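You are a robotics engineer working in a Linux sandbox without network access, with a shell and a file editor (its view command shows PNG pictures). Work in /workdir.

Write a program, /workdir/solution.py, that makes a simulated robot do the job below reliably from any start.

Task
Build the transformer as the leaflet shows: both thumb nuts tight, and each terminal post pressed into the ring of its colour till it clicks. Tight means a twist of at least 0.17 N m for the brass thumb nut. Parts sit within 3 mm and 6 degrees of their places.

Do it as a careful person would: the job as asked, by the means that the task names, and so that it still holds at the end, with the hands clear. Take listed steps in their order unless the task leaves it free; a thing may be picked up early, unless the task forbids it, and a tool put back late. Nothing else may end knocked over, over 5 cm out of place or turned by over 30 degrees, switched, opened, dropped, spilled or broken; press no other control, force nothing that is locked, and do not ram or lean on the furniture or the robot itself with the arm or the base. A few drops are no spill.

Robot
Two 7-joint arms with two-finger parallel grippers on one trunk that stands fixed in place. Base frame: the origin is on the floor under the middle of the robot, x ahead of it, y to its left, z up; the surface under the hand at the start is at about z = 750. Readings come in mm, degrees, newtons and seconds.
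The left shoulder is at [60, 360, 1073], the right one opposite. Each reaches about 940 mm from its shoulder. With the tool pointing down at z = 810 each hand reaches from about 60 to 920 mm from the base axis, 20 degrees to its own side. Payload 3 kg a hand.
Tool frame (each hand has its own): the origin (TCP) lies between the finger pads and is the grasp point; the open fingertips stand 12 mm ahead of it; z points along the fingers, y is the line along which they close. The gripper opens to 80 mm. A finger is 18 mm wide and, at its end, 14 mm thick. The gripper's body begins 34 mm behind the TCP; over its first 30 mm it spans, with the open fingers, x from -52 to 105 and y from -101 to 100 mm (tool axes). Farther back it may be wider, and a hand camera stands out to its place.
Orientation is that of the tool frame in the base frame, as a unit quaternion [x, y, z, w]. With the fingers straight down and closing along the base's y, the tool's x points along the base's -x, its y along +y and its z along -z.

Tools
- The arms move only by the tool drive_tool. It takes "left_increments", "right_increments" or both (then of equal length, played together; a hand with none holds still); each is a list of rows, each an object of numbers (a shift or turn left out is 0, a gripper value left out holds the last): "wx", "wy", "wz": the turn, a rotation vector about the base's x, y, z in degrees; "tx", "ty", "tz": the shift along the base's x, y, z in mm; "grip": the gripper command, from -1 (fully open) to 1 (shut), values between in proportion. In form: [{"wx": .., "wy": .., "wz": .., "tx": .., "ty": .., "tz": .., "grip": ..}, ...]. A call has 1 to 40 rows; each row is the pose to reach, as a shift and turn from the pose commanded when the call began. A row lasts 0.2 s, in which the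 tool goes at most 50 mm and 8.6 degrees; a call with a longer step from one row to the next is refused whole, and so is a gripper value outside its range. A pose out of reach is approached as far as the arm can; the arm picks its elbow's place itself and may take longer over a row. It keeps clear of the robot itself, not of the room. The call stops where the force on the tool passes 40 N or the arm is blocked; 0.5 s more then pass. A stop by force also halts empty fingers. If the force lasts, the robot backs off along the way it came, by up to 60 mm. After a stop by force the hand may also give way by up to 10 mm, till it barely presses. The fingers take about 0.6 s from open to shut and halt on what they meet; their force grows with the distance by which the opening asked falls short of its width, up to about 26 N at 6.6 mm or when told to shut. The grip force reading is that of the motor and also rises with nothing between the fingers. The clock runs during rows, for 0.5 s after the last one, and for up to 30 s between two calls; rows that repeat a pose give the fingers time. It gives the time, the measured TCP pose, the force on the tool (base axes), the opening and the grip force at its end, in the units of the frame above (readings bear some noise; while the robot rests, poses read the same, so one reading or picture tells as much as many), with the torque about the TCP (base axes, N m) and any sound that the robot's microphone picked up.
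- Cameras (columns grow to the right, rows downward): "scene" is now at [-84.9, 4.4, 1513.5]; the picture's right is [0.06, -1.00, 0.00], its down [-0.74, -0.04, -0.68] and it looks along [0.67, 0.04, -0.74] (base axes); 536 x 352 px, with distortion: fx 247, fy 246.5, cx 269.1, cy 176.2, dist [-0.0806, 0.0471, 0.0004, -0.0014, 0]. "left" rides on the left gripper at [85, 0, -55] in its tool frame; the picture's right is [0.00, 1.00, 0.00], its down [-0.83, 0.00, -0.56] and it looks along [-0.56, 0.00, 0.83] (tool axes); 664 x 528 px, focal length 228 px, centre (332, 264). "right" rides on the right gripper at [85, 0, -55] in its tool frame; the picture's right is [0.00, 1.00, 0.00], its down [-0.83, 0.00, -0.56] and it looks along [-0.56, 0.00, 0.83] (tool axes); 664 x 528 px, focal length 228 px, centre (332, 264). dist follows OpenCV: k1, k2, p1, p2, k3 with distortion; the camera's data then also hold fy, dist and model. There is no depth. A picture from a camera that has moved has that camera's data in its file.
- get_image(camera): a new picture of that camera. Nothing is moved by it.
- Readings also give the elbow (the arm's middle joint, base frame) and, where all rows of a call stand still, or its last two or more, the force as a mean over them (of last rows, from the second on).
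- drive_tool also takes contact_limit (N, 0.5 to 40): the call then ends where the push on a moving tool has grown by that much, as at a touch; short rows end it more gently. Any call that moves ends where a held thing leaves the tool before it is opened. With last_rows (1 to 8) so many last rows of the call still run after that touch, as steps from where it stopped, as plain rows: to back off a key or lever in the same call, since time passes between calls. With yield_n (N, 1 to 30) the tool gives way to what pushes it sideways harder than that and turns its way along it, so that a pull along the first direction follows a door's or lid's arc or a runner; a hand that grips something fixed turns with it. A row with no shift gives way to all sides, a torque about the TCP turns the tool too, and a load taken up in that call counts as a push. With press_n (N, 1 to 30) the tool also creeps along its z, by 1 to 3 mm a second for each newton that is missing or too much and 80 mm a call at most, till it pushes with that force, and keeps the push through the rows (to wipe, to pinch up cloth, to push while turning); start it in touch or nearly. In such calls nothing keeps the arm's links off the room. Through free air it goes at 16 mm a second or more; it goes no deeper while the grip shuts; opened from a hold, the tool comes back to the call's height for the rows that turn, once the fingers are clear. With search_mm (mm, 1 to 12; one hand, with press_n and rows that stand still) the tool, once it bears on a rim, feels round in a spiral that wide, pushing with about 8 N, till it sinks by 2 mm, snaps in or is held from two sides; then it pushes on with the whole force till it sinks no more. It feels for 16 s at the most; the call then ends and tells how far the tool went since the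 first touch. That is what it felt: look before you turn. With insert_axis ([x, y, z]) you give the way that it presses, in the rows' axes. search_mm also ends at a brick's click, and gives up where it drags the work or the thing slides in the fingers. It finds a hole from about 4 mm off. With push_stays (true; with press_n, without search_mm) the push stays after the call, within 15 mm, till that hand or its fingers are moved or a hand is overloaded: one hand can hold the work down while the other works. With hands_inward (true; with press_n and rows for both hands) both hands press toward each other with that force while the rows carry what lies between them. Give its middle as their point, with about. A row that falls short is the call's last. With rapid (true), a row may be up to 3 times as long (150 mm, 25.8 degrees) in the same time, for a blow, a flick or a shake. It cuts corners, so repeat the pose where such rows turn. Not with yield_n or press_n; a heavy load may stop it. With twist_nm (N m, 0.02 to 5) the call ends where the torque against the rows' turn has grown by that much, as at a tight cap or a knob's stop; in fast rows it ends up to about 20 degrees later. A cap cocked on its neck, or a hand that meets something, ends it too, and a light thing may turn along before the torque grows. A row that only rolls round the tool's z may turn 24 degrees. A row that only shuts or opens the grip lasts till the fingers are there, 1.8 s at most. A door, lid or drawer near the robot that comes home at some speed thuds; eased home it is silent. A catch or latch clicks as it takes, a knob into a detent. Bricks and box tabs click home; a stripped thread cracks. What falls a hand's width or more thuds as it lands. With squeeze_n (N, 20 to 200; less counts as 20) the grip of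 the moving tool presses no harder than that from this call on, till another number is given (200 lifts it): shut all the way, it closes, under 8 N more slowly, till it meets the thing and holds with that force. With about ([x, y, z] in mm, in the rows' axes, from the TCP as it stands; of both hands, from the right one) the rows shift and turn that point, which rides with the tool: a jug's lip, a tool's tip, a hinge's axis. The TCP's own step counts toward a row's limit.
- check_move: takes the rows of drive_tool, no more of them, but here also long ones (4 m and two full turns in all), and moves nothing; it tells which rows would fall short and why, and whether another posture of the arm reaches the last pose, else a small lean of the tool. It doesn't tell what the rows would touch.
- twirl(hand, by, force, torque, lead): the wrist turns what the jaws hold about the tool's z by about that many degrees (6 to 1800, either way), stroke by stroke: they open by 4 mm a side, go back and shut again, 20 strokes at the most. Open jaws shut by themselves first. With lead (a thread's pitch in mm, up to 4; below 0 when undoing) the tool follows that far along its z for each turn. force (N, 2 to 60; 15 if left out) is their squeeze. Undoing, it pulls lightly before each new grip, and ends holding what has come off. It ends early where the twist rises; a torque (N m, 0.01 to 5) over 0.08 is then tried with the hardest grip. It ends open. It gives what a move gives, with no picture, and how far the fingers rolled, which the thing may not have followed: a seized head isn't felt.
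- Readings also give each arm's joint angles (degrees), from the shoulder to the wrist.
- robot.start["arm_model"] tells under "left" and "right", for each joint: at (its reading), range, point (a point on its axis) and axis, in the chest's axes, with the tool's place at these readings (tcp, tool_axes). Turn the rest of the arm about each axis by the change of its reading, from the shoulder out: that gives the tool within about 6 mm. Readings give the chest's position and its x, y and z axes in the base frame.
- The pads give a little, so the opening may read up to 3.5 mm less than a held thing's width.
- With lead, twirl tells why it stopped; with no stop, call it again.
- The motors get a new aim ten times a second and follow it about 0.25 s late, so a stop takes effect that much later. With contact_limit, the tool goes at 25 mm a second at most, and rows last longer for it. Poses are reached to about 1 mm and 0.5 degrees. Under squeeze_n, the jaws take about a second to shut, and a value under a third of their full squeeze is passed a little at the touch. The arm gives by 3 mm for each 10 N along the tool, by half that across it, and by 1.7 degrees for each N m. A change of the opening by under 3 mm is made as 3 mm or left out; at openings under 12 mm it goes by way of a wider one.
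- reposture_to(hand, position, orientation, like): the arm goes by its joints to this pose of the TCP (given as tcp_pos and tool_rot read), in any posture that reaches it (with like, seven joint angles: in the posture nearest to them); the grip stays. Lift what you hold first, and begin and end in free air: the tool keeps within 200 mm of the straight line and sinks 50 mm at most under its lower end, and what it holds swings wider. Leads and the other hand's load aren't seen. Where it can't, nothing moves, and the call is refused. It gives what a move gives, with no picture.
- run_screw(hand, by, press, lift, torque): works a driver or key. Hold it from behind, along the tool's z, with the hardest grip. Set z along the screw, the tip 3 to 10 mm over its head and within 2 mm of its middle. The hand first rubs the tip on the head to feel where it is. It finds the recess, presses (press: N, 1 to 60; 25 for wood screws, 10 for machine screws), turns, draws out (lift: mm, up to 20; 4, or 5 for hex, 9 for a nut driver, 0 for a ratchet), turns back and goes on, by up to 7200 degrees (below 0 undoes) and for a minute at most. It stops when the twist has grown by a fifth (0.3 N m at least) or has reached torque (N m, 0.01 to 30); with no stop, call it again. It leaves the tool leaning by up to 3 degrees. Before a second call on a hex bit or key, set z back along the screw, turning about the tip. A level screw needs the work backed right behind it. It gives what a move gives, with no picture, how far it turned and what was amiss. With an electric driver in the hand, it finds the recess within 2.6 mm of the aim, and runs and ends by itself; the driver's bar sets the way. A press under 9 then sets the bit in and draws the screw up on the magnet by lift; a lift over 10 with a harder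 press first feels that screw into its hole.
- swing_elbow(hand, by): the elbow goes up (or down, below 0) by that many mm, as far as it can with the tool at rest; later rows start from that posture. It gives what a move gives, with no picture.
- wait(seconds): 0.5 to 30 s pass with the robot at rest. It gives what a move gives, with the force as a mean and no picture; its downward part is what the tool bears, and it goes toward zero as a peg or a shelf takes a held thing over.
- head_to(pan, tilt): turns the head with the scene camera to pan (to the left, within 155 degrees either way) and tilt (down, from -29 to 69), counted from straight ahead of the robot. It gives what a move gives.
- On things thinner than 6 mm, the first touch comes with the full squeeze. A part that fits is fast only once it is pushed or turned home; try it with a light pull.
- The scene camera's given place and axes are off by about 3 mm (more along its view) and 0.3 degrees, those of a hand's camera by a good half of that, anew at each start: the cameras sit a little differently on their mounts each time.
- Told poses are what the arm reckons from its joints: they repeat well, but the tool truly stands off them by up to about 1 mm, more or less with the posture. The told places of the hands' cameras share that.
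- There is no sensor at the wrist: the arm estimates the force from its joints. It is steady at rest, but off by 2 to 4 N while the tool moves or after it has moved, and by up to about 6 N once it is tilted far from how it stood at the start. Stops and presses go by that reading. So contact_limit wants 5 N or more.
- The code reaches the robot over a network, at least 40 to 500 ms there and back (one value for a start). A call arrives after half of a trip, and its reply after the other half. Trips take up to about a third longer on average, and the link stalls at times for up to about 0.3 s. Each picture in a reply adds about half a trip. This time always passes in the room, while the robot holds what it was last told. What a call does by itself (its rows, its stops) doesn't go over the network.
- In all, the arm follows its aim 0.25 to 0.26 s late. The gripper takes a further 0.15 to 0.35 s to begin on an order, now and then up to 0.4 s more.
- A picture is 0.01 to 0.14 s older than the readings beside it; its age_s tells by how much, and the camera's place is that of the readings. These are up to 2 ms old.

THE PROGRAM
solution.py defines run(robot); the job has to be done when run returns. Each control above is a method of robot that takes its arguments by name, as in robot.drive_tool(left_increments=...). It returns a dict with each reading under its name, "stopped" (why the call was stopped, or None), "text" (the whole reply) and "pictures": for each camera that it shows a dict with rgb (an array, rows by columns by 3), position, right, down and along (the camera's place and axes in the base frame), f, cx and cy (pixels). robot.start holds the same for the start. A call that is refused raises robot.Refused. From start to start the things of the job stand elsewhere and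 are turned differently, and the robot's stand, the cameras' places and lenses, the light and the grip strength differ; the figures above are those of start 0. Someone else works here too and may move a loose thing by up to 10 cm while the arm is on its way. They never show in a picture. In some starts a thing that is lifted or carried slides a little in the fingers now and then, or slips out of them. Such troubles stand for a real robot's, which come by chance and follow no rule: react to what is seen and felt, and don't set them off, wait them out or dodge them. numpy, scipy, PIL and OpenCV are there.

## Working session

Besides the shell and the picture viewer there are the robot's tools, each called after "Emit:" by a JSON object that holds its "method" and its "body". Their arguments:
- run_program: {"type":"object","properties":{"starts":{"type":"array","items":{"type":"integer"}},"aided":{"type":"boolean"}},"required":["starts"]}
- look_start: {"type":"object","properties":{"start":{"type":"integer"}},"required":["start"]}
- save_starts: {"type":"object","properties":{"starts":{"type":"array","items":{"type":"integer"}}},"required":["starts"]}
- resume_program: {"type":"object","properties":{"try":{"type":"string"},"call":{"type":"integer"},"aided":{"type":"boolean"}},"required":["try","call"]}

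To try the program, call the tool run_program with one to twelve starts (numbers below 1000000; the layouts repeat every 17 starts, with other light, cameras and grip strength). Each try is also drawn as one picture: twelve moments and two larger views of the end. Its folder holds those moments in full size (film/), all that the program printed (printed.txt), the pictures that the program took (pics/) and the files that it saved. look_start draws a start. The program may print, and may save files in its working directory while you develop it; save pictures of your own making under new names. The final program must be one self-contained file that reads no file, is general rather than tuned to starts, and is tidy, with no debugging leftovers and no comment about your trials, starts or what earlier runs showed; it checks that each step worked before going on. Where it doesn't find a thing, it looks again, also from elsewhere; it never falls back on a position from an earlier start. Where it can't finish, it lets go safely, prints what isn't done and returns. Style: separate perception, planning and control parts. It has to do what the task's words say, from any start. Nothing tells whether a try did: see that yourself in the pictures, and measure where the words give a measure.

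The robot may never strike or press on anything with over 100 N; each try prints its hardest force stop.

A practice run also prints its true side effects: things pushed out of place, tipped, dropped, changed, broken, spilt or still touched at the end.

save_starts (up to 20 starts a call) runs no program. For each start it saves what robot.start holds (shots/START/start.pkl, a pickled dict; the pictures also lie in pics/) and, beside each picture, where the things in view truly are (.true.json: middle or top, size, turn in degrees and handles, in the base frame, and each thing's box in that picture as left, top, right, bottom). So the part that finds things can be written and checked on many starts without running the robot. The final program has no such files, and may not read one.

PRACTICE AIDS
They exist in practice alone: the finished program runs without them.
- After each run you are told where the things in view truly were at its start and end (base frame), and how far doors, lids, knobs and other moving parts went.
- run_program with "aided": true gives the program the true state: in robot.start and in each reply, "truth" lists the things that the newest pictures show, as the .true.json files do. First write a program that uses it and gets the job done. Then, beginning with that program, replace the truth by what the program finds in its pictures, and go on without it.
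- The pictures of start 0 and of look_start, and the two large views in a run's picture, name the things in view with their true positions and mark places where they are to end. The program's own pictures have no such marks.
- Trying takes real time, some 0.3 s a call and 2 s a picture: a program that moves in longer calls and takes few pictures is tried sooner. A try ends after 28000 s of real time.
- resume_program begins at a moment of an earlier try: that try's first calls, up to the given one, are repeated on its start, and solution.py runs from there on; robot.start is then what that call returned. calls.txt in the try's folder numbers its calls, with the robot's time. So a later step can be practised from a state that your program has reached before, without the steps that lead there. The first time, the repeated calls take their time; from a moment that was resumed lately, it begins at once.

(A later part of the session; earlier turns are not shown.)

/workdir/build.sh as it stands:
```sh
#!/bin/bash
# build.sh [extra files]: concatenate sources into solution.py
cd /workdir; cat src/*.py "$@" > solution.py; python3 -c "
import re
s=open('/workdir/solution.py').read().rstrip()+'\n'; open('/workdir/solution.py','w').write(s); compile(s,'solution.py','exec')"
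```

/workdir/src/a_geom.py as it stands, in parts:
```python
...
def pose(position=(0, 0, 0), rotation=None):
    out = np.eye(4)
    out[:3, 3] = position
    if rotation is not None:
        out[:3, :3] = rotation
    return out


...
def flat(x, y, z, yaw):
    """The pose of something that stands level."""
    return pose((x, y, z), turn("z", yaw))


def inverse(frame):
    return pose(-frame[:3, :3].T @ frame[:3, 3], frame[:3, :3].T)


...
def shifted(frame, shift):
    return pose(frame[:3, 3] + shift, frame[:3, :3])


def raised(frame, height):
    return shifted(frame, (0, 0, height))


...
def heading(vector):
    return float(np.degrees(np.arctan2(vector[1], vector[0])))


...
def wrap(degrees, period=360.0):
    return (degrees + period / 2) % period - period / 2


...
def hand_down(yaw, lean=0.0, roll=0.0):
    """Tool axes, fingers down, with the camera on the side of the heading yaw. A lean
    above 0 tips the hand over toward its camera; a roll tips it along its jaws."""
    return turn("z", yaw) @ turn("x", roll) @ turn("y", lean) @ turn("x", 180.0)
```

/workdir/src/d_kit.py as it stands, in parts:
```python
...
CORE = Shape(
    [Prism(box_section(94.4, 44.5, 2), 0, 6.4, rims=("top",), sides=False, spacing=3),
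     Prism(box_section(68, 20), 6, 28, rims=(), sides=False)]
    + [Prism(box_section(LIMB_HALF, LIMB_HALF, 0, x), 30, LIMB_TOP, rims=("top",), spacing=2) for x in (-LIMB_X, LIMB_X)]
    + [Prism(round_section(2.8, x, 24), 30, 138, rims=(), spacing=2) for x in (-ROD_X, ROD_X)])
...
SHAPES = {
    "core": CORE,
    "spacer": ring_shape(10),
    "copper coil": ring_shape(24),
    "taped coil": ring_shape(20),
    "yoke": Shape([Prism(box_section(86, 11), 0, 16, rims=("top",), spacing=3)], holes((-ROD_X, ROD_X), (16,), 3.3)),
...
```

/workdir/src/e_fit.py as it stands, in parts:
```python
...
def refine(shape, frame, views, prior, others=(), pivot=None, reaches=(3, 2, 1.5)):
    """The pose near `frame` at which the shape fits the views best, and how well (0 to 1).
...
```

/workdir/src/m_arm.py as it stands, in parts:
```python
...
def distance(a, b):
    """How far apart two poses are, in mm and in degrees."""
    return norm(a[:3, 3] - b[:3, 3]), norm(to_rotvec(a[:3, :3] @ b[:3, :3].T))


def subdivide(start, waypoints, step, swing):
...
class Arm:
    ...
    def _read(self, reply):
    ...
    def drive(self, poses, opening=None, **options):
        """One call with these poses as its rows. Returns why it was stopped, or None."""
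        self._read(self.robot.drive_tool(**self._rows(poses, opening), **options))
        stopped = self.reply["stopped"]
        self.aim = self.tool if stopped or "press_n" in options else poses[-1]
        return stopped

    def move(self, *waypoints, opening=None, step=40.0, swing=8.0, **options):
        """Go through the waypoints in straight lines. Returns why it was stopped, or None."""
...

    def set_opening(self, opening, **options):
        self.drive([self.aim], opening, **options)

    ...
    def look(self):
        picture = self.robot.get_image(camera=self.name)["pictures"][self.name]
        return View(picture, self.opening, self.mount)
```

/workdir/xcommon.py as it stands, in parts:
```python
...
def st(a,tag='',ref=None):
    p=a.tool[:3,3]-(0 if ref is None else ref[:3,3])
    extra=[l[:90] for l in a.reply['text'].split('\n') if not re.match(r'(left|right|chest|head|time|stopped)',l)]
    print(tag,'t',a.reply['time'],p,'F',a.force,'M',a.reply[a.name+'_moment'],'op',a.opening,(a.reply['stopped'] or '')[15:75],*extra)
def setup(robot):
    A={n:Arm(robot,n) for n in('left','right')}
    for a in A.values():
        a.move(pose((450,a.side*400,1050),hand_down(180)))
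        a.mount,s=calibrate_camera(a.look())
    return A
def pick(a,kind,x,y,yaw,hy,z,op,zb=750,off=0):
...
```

```bash
cd /workdir; python3 - <<'E'
s=open('src/m_arm.py').read()
s=s.replace('''        self.aim = self.tool if stopped or "press_n" in options else poses[-1]
        return stopped
''','''        if stopped and "row's line" in stopped:
            self.aim = min(subdivide(self.aim, poses, 0.1, 0.5), key=lambda p: sum(distance(p, self.tool)))
        else:
            self.aim = self.tool if stopped or "press_n" in options else poses[-1]
        return stopped
''')
s=s.replace('''    def set_opening(''','''    def settle(self, target, tolerance=0.35):
        """Come down on a pose and make up for what the sticking joints leave undone.
        Returns the sideways offset of the aim that holds the tool there."""
        offset = np.zeros(3)
        self.move(raised(target, 8), step=25)
        self.move(target, step=4)
        for _ in range(4):
            error = (self.tool[:3, 3] - target[:3, 3]) * (1, 1, 0)
            if norm(error) < tolerance:
                break
            offset -= 0.6 * error
            self.move(shifted(raised(target, 4), offset), shifted(target, offset), step=2)
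        return offset

    def set_opening(''')
open('src/m_arm.py','w').write(s)
E
cat >> xcommon.py <<'E'
def put(a,kind,H,C,x,ztop,zend,hy,op,sym=90,bulk=()):
    goal=lambda z:min((C@flat(x,0,z,k*sym)@inverse(H) for k in range(360//sym)),key=lambda g:abs(wrap(heading(g[:,0])-hy)))
    a.move(pose((*goal(0)[:2,3],940),hand_down(hy)))
    C,s=refine(CORE,C,[a.look()],(2,2,1,.1,.1,1),others=[(SHAPES[kind],a.tool@H)]+[(SHAPES[k],C@f) for k,f in bulk])
    off=a.settle(goal(ztop+2.5)); st(a,f'{kind} core {s:.2f} {C[:3,3]} {heading(C[:,0]):.2f} hover',goal(ztop))
    if a.move(shifted(goal(ztop-7),off),step=1.5,contact_limit=8):
        st(a,'   blocked',goal(ztop))
        if kind=='nut': return C
        a.drive([a.aim]*2,press_n=8,search_mm=2); st(a,'search',goal(ztop))
    if kind=='nut': st(a,'   free',goal(ztop)); return C
    g=goal(zend); g[2,3]=max(g[2,3],C[2,3]+92.2-34+3)
    a.move(g,step=3,contact_limit=10); st(a,'   down',goal(zend))
    a.set_opening(op); a.move(pose((*a.aim[:2,3],940),a.aim[:3,:3]),step=20)
    return C
E
cat > x3.py <<'E'
def run(robot):
    A=setup(robot); a=A['left']; C=flat(648,70,750,-90); bulk=[]
    for kind,x,y,yaw,z,sx,zend in(('spacer',519,54,163,764,-1,28),('spacer',552,155,72,764,1,28),('copper coil',440,293,-12,774,-1,38),('copper coil',561,286,-32,774,1,38),
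         ('spacer',604,451,80,764,-1,62),('spacer',703,446,32,764,1,62),('taped coil',468,374,-138,770,-1,72),('taped coil',465,172,-140,770,1,72)):
        hy=-sx*90; hp=hy+wrap(yaw-hy,90)
        if sx>0: hp=wrap(yaw-225,90)+225
        else: hp=wrap(yaw-135,90)+135
        a.move(pose(a.aim[:3,3],hand_down(180)))
        H=pick(a,kind,x,y,yaw,hp,z,64)
        a.move(pose(a.aim[:3,3],hand_down(180)))
        C=put(a,kind,H,C,sx*35,92.2,zend,hy,60,bulk=bulk); bulk.append((kind,flat(sx*35,0,zend,0)))
    a.move(pose(a.aim[:3,3],hand_down(180)))
    H=pick(a,'yoke',765,194,93,93,766,40)
    C=put(a,'yoke',H,C,0,141,92.2,90,36,180,bulk); bulk.append(('yoke',flat(0,0,92.2,0)))
    a.move(pose((450,400,1050),hand_down(180)))
    a=A['right']
    for x,y,sx in((585,-148,-1),(531,-223,1)):
        H=pick(a,'sleeve',x,y,0,180,765,36)
        C=put(a,'sleeve',H,C,sx*76,141,108.2,180,30,bulk=bulk); bulk.append(('sleeve',flat(sx*76,0,108.2,0)))
    H=pick(a,'board',708,-162,-91,-91,772,60,zb=762)
    C=put(a,'board',H,C,0,141,122.2,-90,60,180,bulk); bulk.append(('board',flat(0,0,122.2,0)))
    a.move(pose(a.aim[:3,3],hand_down(180)))
    H=pick(a,'nut',425,-211,0,180,765,40)
    C=put(a,'nut',H,C,76,141,130.2,180,30,bulk=bulk); a.look()
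    for k in range(2):
        a._read(robot.twirl(hand='right',by=720,force=15,torque=0.2,lead=1)); st(a,'twirl',C); print(a.reply['stopped']); a.look()
E
./build.sh xcommon.py x3.py
```

```text
(no output)
```

Emit:
{"method": "run_program", "body": {"starts": [0]}}

```text
start 0: the program ran to its end; ended at 536 s after 259 calls; force stops 1, the hardest at 40 N; side effects: none; picture: runs/010_start0/film.png
truly, at the start (base frame, mm): transformer core middle [648.0, 70.0, 820.0], turned -90.0 degrees; green spacer middle [519.0, 54.0, 755.0], turned 163.0 degrees; green spacer middle [604.0, 451.0, 755.0], turned 80.0 degrees; bare copper coil middle [440.0, 293.0, 762.0], turned -12.0 degrees; bare copper coil middle [561.0, 286.0, 762.0], turned -32.0 degrees; green spacer middle [703.0, 446.0, 755.0], turned 32.0 degrees; green spacer middle [552.0, 155.0, 755.0], turned 72.0 degrees; taped coil middle [468.0, 374.0, 760.0], turned -138.0 degrees; taped coil middle [465.0, 172.0, 760.0], turned -140.0 degrees; core yoke middle [765.0, 194.0, 758.0], turned 93.0 degrees; porcelain sleeve middle [585.0, -148.0, 757.0], turned 4.0 degrees; porcelain sleeve middle [531.0, -223.0, 757.0], turned -112.0 degrees; terminal board middle [708.0, -162.0, 766.0], turned -91.0 degrees; brass thumb nut middle [425.0, -211.0, 757.0], turned -24.0 degrees; brass thumb nut middle [782.0, -71.0, 757.0], turned -67.0 degrees; green terminal post middle [737.0, 36.0, 757.0], turned -92.0 degrees
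truly, at the end (base frame, mm): transformer core middle [648.0, 70.0, 820.0], turned -90.0 degrees; green spacer middle [648.0, 105.0, 783.0], turned 91.0 degrees; green spacer middle [648.0, 105.0, 817.0], turned 0.0 degrees; bare copper coil middle [648.0, 105.0, 800.0], turned -90.0 degrees; bare copper coil middle [648.0, 35.0, 790.0], turned -1.0 degrees; green spacer middle [648.0, 35.0, 807.0], turned 89.0 degrees; green spacer middle [552.0, 155.0, 755.0], turned 72.0 degrees; taped coil middle [648.0, 106.0, 832.0], turned -180.0 degrees; taped coil middle [648.0, 36.0, 822.0], turned -88.0 degrees; core yoke middle [648.0, 71.0, 853.0], turned 90.0 degrees; terminal board middle [648.0, 70.0, 879.0], turned -91.0 degrees; brass thumb nut middle [648.0, -6.0, 892.0], turned -15.0 degrees; brass thumb nut middle [782.0, -71.0, 757.0], turned -67.0 degrees; green terminal post middle [737.0, 36.0, 757.0], turned -92.0 degrees; black terminal post middle [812.0, -164.0, 757.0], turned 85.0 degrees; blue terminal post middle [617.0, -361.0, 757.0], turned -84.0 degrees
1, the hardest at 40 N
   blocked t 330.4 [ 0.28  0.24 -0.22] F [-1.3 -1.  -4.2] M [-0.05, -0.29, -0.09] op 21.9 4 (left hand): the force on the tool changed by as much as w stops so far: 1, the hardest at 40 N
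search t 334.3 [-0.62 -0.06 -8.22] F [-2.31 -0.69  1.17] M [0.08, -0.17, -0.23] op 21.9 2 (left hand): it sank and bears again, or is held from two  the left tool went since the first touch: [-1.0, -0.3, -8.1] stops so far: 1, the hardest at 40 N
   down t 335.7 [-0.62 -0.13 40.48] F [-1.5 -1.1 -3. ] M [-0.06, -0.17, -0.18] op 21.9 3 (left hand): the force on the tool changed by as much as w stops so far: 1, the hardest at 40 N
sleeve 0.93 0.65 H [-0.28  0.   15.89] [-0.77  0.02 15.54] [-0.    0.91 -0.  ] 19.2
sleeve core 0.66 [648.26  70.39 750.73] -90.03 hover t 355.6 [ 0.21 -0.04 14.52] F [-1.6 -2.6 18. ] M [0.05, 0.12, -0.09] op 19.2  stops so far: 1, the hardest at 40 N
   down t 360.2 [ 0.1  -0.19  0.52] F [1.3 0.7 1.1] M [-0.15, 0.08, -0.03] op 19.2  stops so far: 1, the hardest at 40 N
sleeve 0.87 0.71 H [ 0.38  0.   16.11] [-0.37  0.01 15.94] [-0.    0.82  0.  ] 18.0
sleeve core 0.69 [648.5   70.14 750.7 ] -90.04 hover t 380.3 [ 0.09 -0.3   3.12] F [1.7 0.8 0.9] M [-0.1, 0.23, -0.17] op 18.0  stops so far: 1, the hardest at 40 N
   down t 384.9 [-0.13 -0.13  1.62] F [1.2 0.8 2.3] M [-0.11, 0.17, -0.03] op 18.0  stops so far: 1, the hardest at 40 N
board 0.82 0.81 H [ 0.29  0.   16.28] [-0.13  0.07 15.85] [-0.01  0.11  0.1 ] 47.3
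board core 0.00 [648.5   70.14 750.7 ] -90.04 hover t 402.5 [0.17 0.05 3.55] F [0.5 1.3 0.3] M [-0.3, 0.02, 0.0] op 47.3  stops so far: 1, the hardest at 40 N
   down t 406.1 [0.07 0.13 1.55] F [0.3 0.6 1.3] M [-0.26, 0.06, -0.04] op 47.3  stops so far: 1, the hardest at 40 N
nut 0.92 0.54 H [-0.11  0.   15.16] [ 0.61 -0.02 15.4 ] [ 0.01 -0.23 -0.  ] 24.1
nut core 0.79 [648.31  70.39 750.34] -90.11 hover t 430.8 [-0.03 -0.27  2.76] F [2.2 0.2 0.4] M [-0.05, 0.06, -0.05] op 24.1  stops so far: 1, the hardest at 40 N
   blocked t 433.2 [ 0.37 -0.17 -2.34] F [2.1 0.7 0.9] M [-0.18, 0.03, 0.01] op 23.6 7 (right hand): the force on the tool changed by as much as  stops so far: 1, the hardest at 40 N
twirl t 484.2 [  0.09 -75.79 152.66] F [0.24 1.07 0.87] M [-0.13, -0.03, -0.13] op 37.7  stops so far: 1, the hardest at 40 N fingers rolled: 720.0 strokes: 6
None
twirl t 535.7 [ -0.81 -76.09 150.86] F [0.37 1.04 0.02] M [-0.13, -0.1, -0.19] op 37.7  stops so far: 1, the hardest at 40 N fingers rolled: 720.0 strokes: 6
None
```

```bash
cd /workdir; sed 's/ M \[[^]]*\]//; s/(left hand): the force.*/STOP/' runs/010_start0/printed.txt | head -34 | cut -c1-150
```

```text
spacer 0.98 0.88 H [ 0.19  0.   14.67] [ 0.66  0.08 13.97] [ 0.09 -0.11  0.22] 49.1
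spacer core 0.89 [647.45  70.45 749.43] -89.95 hover t 30.0 [ 0.43 -0.12  5.91] F [-0.6  4.2  3.2] op 49.0 
   down t 35.4 [-0.14  0.29 19.51] F [0.4 2.7 0.5] op 49.0 
spacer 0.99 0.2 H [-0.35  0.   58.16] [-1.62  0.08 58.66] [-0.04  0.34  0.02] 0.0
spacer core 0.86 [648.08  70.85 749.78] -90.23 hover t 63.2 [0.01 0.23 6.57] F [-1.5  0.9 -0.9] op 0.0  stops so far: 1, the hardest at 40 N
   down t 69.4 [ 0.73 -0.67 20.27] F [0.4 0.3 2.7] op 0.0 17 STOP
copper coil 0.9 0.84 H [ 0.88  0.   24.8 ] [ 1.05 -0.33 24.39] [0.15 0.27 0.07] 49.8
copper coil core 0.82 [647.49  70.18 748.8 ] -89.97 hover t 97.7 [ 0.26 -0.08  2.24] F [-2.  -0.2 -3.5] op 49.8  stops so far: 1, the hardest at 40 N
   down t 103.7 [0.63 0.57 1.14] F [-1.5  5.4  1.2] op 49.8  stops so far: 1, the hardest at 40 N
copper coil 0.92 0.85 H [-0.3  0.  25. ] [-0.6  -0.36 24.3 ] [ 0.13 -0.16 -0.01] 50.0
copper coil core 0.78 [648.32  70.52 749.01] -90.39 hover t 137.7 [ 0.35 -0.04  4.17] F [ 3.4  0.  -0.5] op 49.6  stops so far: 1, the hardest at 40 N
   down t 143.7 [ 0.55 -0.01  0.07] F [-0.4  0.3 -1.1] op 49.6  stops so far: 1, the hardest at 40 N
spacer 0.99 0.95 H [ 1.39  0.   15.13] [ 1.24 -0.04 14.6 ] [ 0.05  0.21 -0.15] 49.3
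spacer core 0.85 [647.45  70.7  749.03] -90.04 hover t 174.3 [-0.13  0.38  2.39] F [0.5 0.4 0.5] op 49.3  stops so far: 1, the hardest at 40 N
   down t 178.7 [ 0.85 -0.1   0.89] F [-0.8  1.8  2.1] op 49.3  stops so far: 1, the hardest at 40 N
spacer 0.99 0.87 H [ 0.42  0.   15.46] [ 0.25 -0.15 14.97] [ 0.12  0.09 -0.11] 49.3
spacer core 0.84 [648.25  70.97 749.1 ] -90.10 hover t 208.9 [-0.12 -0.62  2.64] F [-1.5  0.6 -1.3] op 49.3  stops so far: 1, the hardest at 40 N
   down t 213.3 [ 0.76 -0.83  0.04] F [-0.8 -1.5  0.3] op 49.3  stops so far: 1, the hardest at 40 N
taped coil 0.93 0.87 H [ 1.27  0.   20.99] [ 1.27 -0.19 20.61] [0.11 0.15 0.15] 49.8
taped coil core 0.76 [647.56  70.68 749.75] -89.87 hover t 242.6 [0.28 0.08 4.22] F [-0.3  2.5  2.5] op 49.6  stops so far: 1, the hardest at 40 N
   blocked t 244.2 [0.28 0.08 2.92] F [-0.1  1.  -1.9] op 49.6 4 STOP
search t 263.1 [  0.28   1.48 -15.28] F [-0.47 -0.58  5.38] op 49.6  the left tool went since the first touch: [-0.1, 1.2, -0.4] stops so far: 1, the 
   down t 264.2 [0.7  1.67 4.52] F [-0.5 -1.6 13.4] op 49.6  stops so far: 1, the hardest at 40 N
taped coil 0.91 0.79 H [ 1.41  0.   16.65] [ 1.56  0.09 16.06] [ 0.12 -0.   -0.42] 49.8
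taped coil core 0.82 [648.02  71.14 748.83] -90.08 hover t 295.7 [-0.06  0.29 -0.53] F [-0.9 -2.   0.4] op 49.8  stops so far: 1, the hardest at 40 N
   down t 299.5 [-0.47 -0.14 -2.33] F [-0.4 -5.9  1.8] op 49.8  stops so far: 1, the hardest at 40 N
yoke 0.88 0.66 H [-2.69  0.   14.33] [-2.8   0.19 13.59] [ 0.01 -0.2  -0.46] 21.9
yoke core 0.85 [647.65  70.14 748.62] -89.97 hover t 328.9 [ 0.38  0.24 -0.22] F [-2.1 -1.1 -2.8] op 21.9  stops so far: 1, the hardest at 40 N
   blocked t 330.4 [ 0.28  0.24 -0.22] F [-1.3 -1.  -4.2] op 21.9 4 STOP
search t 334.3 [-0.62 -0.06 -8.22] F [-2.31 -0.69  1.17] op 21.9 2 (left hand): it sank and bears again, or is held from two  the left tool went since
   down t 335.7 [-0.62 -0.13 40.48] F [-1.5 -1.1 -3. ] op 21.9 3 STOP
sleeve 0.93 0.65 H [-0.28  0.   15.89] [-0.77  0.02 15.54] [-0.    0.91 -0.  ] 19.2
sleeve core 0.66 [648.26  70.39 750.73] -90.03 hover t 355.6 [ 0.21 -0.04 14.52] F [-1.6 -2.6 18. ] op 19.2  stops so far: 1, the hardest at 40 N
   down t 360.2 [ 0.1  -0.19  0.52] F [1.3 0.7 1.1] op 19.2  stops so far: 1, the hardest at 40 N
```

```bash
cd /workdir && ls && ls src runs && wc -l src/* && cat build.sh load.py common.py && cat src/0_head.py src/a_geom.py src/b_view.py
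```

```text
build.sh
common.py
devlib.py
load.py
pics
runs
shots
solution.py
src
start0
t1.py
t2.py
t3.py
t4.py
t5.py
t6.py
tab.py
v.png
v2.png
v3.png
x1.py
x2.py
x3.py
xcommon.py
runs:
002_start1
003_start0
004_start0
005_start0
005_start10
005_start11
005_start2
005_start5
005_start9
006_start0
007_start0
008_start0
009_start0
010_start0

src:
0_head.py
a_geom.py
b_view.py
c_shape.py
d_kit.py
e_fit.py
m_arm.py
   13 src/0_head.py
   72 src/a_geom.py
  167 src/b_view.py
   72 src/c_shape.py
   48 src/d_kit.py
   53 src/e_fit.py
  106 src/m_arm.py
  531 total
#!/bin/bash
# build.sh [extra files]: concatenate sources into solution.py
cd /workdir; cat src/*.py "$@" > solution.py; python3 -c "
import re
s=open('/workdir/solution.py').read().rstrip()+'\n'; open('/workdir/solution.py','w').write(s); compile(s,'solution.py','exec')"
import glob,pickle,json,sys
for _f in sorted(glob.glob('/workdir/src/*.py')): exec(compile(open(_f).read(),_f,'exec'))
np.set_printoptions(precision=2,suppress=True,linewidth=160)
def gam(im,g=0.7): return (255*(np.clip(im,0,255)/255.)**g).astype('u1')
def draw(view,edges_list,z=4,pad=15,size=None):
    P=[view.project(e.points) for e in edges_list]; A=np.vstack(P)
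    lo=np.maximum(np.floor(A.min(0)-pad),0).astype(int); hi=np.minimum(np.ceil(A.max(0)+pad),[664,528]).astype(int)
    if (hi-lo).min()<5: lo=np.array([0,0]);hi=np.array([664,528])
    if size: z=size/max(hi-lo)
    im=gam(cv2.resize(view.rgb[lo[1]:hi[1],lo[0]:hi[0],::-1],None,fx=z,fy=z,interpolation=cv2.INTER_CUBIC))
    for p,c in zip(P,[(255,0,255),(255,255,0),(0,255,0),(0,0,255)]*9):
        for q in p: cv2.circle(im,tuple(np.clip(np.round(((q-lo+.5)*z-.5)*16),-1e6,1e6).astype(int)),18,c,-1,shift=4)
    return im[::-1,::-1]
def tile(ims,n,name='v.png'):
    h=max(i.shape[0] for i in ims); w=max(i.shape[1] for i in ims)
    out=np.zeros((h*((len(ims)+n-1)//n),w*n,3),'u1')
    for k,i in enumerate(ims): out[k//n*h:k//n*h+i.shape[0],k%n*w:k%n*w+i.shape[1]]=i
    cv2.imwrite(name,out)
def shots(run):
    return [(c,o['tag'],o['pictures'][c],o['read'][c+'_opening'],o) for c,o in pickle.load(open(f'runs/{run}/shots.pkl','rb'))]
import numpy as np, cv2, pickle, json
def proj(pic,P):
    P=np.asarray(P,float); d=P-np.asarray(pic['position'])
    x=d@np.asarray(pic['right']); y=d@np.asarray(pic['down']); z=d@np.asarray(pic['along'])
    x=x/z;y=y/z
    if 'dist' in pic:
        k1,k2,p1,p2,k3=pic['dist']; r2=x*x+y*y; k=1+k1*r2+k2*r2*r2+k3*r2**3
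        x,y=x*k+2*p1*x*y+p2*(r2+2*x*x), y*k+p1*(r2+2*y*y)+2*p2*x*y
    return np.stack([pic['f']*x+pic['cx'],pic.get('fy',pic['f'])*y+pic['cy']],-1),z
def ortho(pic,x0,x1,y0,y1,z,res):
    # rows: x decreasing ; cols: y decreasing
    xs=np.arange(x1,x0,-res); ys=np.arange(y1,y0,-res)
    X,Y=np.meshgrid(xs,ys,indexing='ij')
    uv,d=proj(pic,np.stack([X,Y,np.full_like(X,z)],-1))
    uv[d<1]=-99
    return cv2.remap(pic['rgb'],uv[...,0].astype('f4'),uv[...,1].astype('f4'),cv2.INTER_CUBIC)
def truth(s):
    T={}
    for c in ['scene','left','right']:
        for t in json.load(open(f'shots/{s}/pics/000_{c}.true.json'))['things']:
            T[(t['name'],tuple(t['centre']))]=t
    return list(T.values())
def plane(pic,o,a,b,ra,rb,res=0.4,grid=20):
    A,B=np.meshgrid(np.arange(*ra,res),np.arange(*rb,res))
    uv,d=proj(pic,np.array(o)+A[...,None]*np.array(a)+B[...,None]*np.array(b)); uv-=0.5
    im=cv2.remap(pic['rgb'][:,:,::-1].copy(),uv[...,0].astype('f4'),uv[...,1].astype('f4'),cv2.INTER_CUBIC)
    if grid:
      for x in range(int(np.ceil(ra[0]/grid)*grid),int(ra[1]),grid):
        for y in range(int(np.ceil(rb[0]/grid)*grid),int(rb[1]),grid):
            cv2.circle(im,(int(round((x-ra[0])/res)),int(round((y-rb[0])/res))),1,(0,0,255) if x and y else (255,255,0),-1)
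    return im
def gam(im,g=0.7): return (255*(im/255.)**g).astype('u1')
"""Builds the transformer kit as its leaflet shows."""
import copy
import itertools
import re

import cv2
import numpy as np
from numpy.linalg import norm
from scipy import ndimage
from scipy.optimize import least_squares
from scipy.spatial.transform import Rotation


# ----------------------------------------------------------------------------
# Geometry helpers. A pose is a 4 x 4 matrix; lengths are mm, angles degrees.
# ----------------------------------------------------------------------------

def pose(position=(0, 0, 0), rotation=None):
    out = np.eye(4)
    out[:3, 3] = position
    if rotation is not None:
        out[:3, :3] = rotation
    return out


def turn(axis, degrees):
    return Rotation.from_euler(axis, degrees, degrees=True).as_matrix()


def from_rotvec(vector):
    return Rotation.from_rotvec(vector, degrees=True).as_matrix()


def to_rotvec(rotation):
    return Rotation.from_matrix(rotation).as_rotvec(degrees=True)


def flat(x, y, z, yaw):
    """The pose of something that stands level."""
    return pose((x, y, z), turn("z", yaw))


def inverse(frame):
    return pose(-frame[:3, :3].T @ frame[:3, 3], frame[:3, :3].T)


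def apply(frame, points):
    return np.asarray(points, float) @ frame[:3, :3].T + frame[:3, 3]


def shifted(frame, shift):
    return pose(frame[:3, 3] + shift, frame[:3, :3])


def raised(frame, height):
    return shifted(frame, (0, 0, height))


def nudged(frame, step):
    """The frame after a shift step[:3] and a turn step[3:] in its own axes."""
    return frame @ pose(step[:3], from_rotvec(step[3:]))


def heading(vector):
    return float(np.degrees(np.arctan2(vector[1], vector[0])))


def direction(degrees):
    return np.array([np.cos(np.radians(degrees)), np.sin(np.radians(degrees)), 0.0])


def wrap(degrees, period=360.0):
    return (degrees + period / 2) % period - period / 2


def angle_between(a, b):
    return float(np.degrees(np.arccos(np.clip(np.dot(a, b) / norm(a) / norm(b), -1, 1))))


def hand_down(yaw, lean=0.0, roll=0.0):
    """Tool axes, fingers down, with the camera on the side of the heading yaw. A lean
    above 0 tips the hand over toward its camera; a roll tips it along its jaws."""
    return turn("z", yaw) @ turn("x", roll) @ turn("y", lean) @ turn("x", 180.0)


# ----------------------------------------------------------------------------
# Perception: pictures, and the fitting of outlines to them
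# ----------------------------------------------------------------------------

CAMERA_PITCH = np.arctan2(85.0, 125.0)
CAMERA_MOUNT = pose((85, 0, -55), np.array([
    [0, 1, 0],
    [-np.cos(CAMERA_PITCH), 0, -np.sin(CAMERA_PITCH)],
    [-np.sin(CAMERA_PITCH), 0, np.cos(CAMERA_PITCH)]]).T)


class View:
    """A hand camera's picture, with the tool pose that it was taken from."""

    def __init__(self, picture, opening, mount=CAMERA_MOUNT):
        axes = np.array([picture[k] for k in ("right", "down", "along")], float).T
        told = pose(picture["position"], Rotation.from_matrix(axes).as_matrix())
        self.tool = told @ inverse(CAMERA_MOUNT)
        self.camera = self.tool @ mount
        self.opening = opening
        self.focal = picture["f"]
        self.centre = np.array([picture["cx"], picture["cy"]]) - 0.5
        self.rgb = np.asarray(picture["rgb"], np.float32)
        self.smooth = cv2.GaussianBlur(self.rgb, (0, 0), 0.7)
        self.free = self._free_of_gripper()

    @property
    def eye(self):
        return self.camera[:3, 3]

    def project(self, points):
        local = (np.asarray(points, float) - self.eye) @ self.camera[:3, :3]
        return self.focal * local[..., :2] / np.maximum(local[..., 2:], 1e-3) + self.centre

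    def on_level(self, pixels, height):
        """Where the rays through these pixels meet a level plane."""
        plane = (np.asarray(pixels, float) - self.centre) / self.focal
        rays = np.concatenate([plane, np.ones_like(plane[..., :1])], -1) @ self.camera[:3, :3].T
        return self.eye + rays * ((height - self.eye[2]) / np.minimum(rays[..., 2:], -1e-3))

    def sample(self, pixels, image=None):
        pixels = np.asarray(pixels, np.float32)
        grid = pixels.reshape(-1, pixels.shape[-2], 2)
        image = self.smooth if image is None else image
        values = cv2.remap(image, grid[..., 0], grid[..., 1], cv2.INTER_LINEAR)
        return values.reshape(pixels.shape[:-1] + image.shape[2:])

    def shows(self, pixels):
        """Which of these pixels lie in the picture and are not hidden by the hand."""
        return self.sample(pixels, self.free) > 0.99

    def _free_of_gripper(self):
        free = np.zeros(self.rgb.shape[:2], np.float32)
        free[3:-3, 3:-3] = 1
        half = self.opening / 2
        solids = [box_corners((-20, 20), (-105, 105), (-50, -33))]
        for side in (-1, 1):
            pad = box_corners((-9.5, 9.5), (side * (half - 0.5), side * (half + 15)), (-6.5, 12.5))
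            root = box_corners((-11, 11), (side * (half + 11), side * (half + 28)), (-36, -24))
            solids += [pad, np.vstack([pad[(pad[:, 2] < 0) & (abs(pad[:, 1]) > half + 1)]
                                       - (0, side * 6, 0), pad[abs(pad[:, 1]) > half + 1], root])]
        for corners in solids:
            hull = cv2.convexHull(np.round(self.project(apply(self.tool, corners))).astype(np.int32))
            cv2.fillConvexPoly(free, hull, 0)
        return free


def box_corners(xs, ys, zs):
    return np.array(list(itertools.product(xs, ys, zs)), float)


class Edges:
    """Points on the edges of a thing, with the direction of the edge at each."""

    def __init__(self, points, tangents):
        self.points = np.asarray(points, float).reshape(-1, 3)
        self.tangents = np.asarray(tangents, float).reshape(-1, 3)

    def __add__(self, other):
        return Edges(np.vstack([self.points, other.points]), np.vstack([self.tangents, other.tangents]))

    def __getitem__(self, chosen):
        return Edges(self.points[chosen], self.tangents[chosen])

    def __len__(self):
        return len(self.points)

    def moved(self, frame):
        return Edges(apply(frame, self.points), self.tangents @ frame[:3, :3].T)


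NO_EDGES = Edges([], [])


def line(start, end, count=None):
    start, end = np.array(start, float), np.array(end, float)
    count = count or max(2, int(norm(end - start) / 1.5))
    share = (np.arange(count)[:, None] + 0.5) / count
    return Edges(start + share * (end - start), np.tile((end - start) / norm(end - start), (count, 1)))


def circle(x, y, z, radius, count=24):
    angle = (np.arange(count) + 0.5) * 2 * np.pi / count
    cos, sin, zero = np.cos(angle), np.sin(angle), 0 * angle
    return Edges(np.c_[x + radius * cos, y + radius * sin, zero + z], np.c_[-sin, cos, zero])


def rectangle(half_x, half_y, z, corner=1.5, x=0.0, spacing=1.5):
    """A level rectangle, less its corners."""
    a, b = half_x - corner, half_y - corner
    na, nb = max(2, int(2 * a / spacing)), max(2, int(2 * b / spacing))
    return (line((x - a, -half_y, z), (x + a, -half_y, z), na) + line((x + half_x, -b, z), (x + half_x, b, z), nb)
            + line((x + a, half_y, z), (x - a, half_y, z), na) + line((x - half_x, b, z), (x - half_x, -b, z), nb))


def image_normals(view, edges):
    pixels = view.project(edges.points)
    along = view.project(edges.points + 0.2 * edges.tangents) - pixels
    along /= np.maximum(norm(along, axis=1, keepdims=True), 1e-9)
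    return pixels, np.c_[along[:, 1], -along[:, 0]]


def find_edges(view, edges, reach):
    """For each edge point, the nearest sharp change of colour across the edge: its
    pixel, the direction across, and how much it is to be trusted (0 to 1)."""
    pixels, normals = image_normals(view, edges)
    offsets = np.arange(-reach - 1.5, reach + 1.51, 0.5)
    profile = view.sample(pixels[:, None] + offsets[:, None] * normals[:, None])
    change = norm(profile[:, 2:] - profile[:, :-2], axis=2)
    offsets, inner = offsets[2:-2], change[:, 1:-1]
    peaks = (inner >= change[:, :-2]) & (inner >= change[:, 2:])
    best = np.argmax(peaks * np.sqrt(inner) * np.exp(-0.5 * (offsets / reach) ** 2), axis=1)
    rows = np.arange(len(best))
    before, at, after = (change[rows, best + k] for k in range(3))
    fine = 0.25 * (before - after) / np.minimum(before - 2 * at + after, -1e-6)
    found = pixels + (offsets[best] + np.clip(fine, -0.25, 0.25))[:, None] * normals
    level = np.maximum(profile.mean(axis=(1, 2)), 30.0)
    return found, normals, peaks[rows, best] * np.clip((at / level - 0.03) / 0.10, 0, 1)


def fit_edges(predict, count, prior, reaches=(4, 3, 2, 1.5, 1.5)):
    """Adjust `count` numbers, starting at 0, till the predicted edges lie on the pictured
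    ones. predict(numbers) gives a list of (view, edges), always of the same points;
    prior is how far each number is expected to be off. Returns the numbers and the
    share of the points that found their edge."""
    numbers, support = np.zeros(count), 0.0
    stiffness = np.diag(1.0 / np.broadcast_to(prior, count) ** 2)
    for reach in reaches:
        found = [find_edges(view, edges, reach) for view, edges in predict(numbers)]
        targets, normals, trust = (np.concatenate(part) for part in zip(*found))

        def misses(values):
            pixels = np.vstack([view.project(edges.points) for view, edges in predict(values)])
            return np.sum((pixels - targets) * normals, axis=1)

        miss = misses(numbers)
        slope = np.stack([(misses(numbers + 0.01 * unit) - miss) / 0.01 for unit in np.eye(count)], 1)
        step = np.zeros(count)
        for scale in (reach, reach / 2, reach / 3, reach / 3):
            weight = trust / (1 + ((miss + slope @ step) / scale) ** 2) ** 2
            step = -np.linalg.solve(slope.T @ (slope * weight[:, None]) + stiffness,
                                    slope.T @ (weight * miss) + stiffness @ numbers)
        numbers = numbers + step
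        support = float(np.mean((trust > 0.25) & (abs(miss + slope @ step) < 0.8)))
    return numbers, support
```

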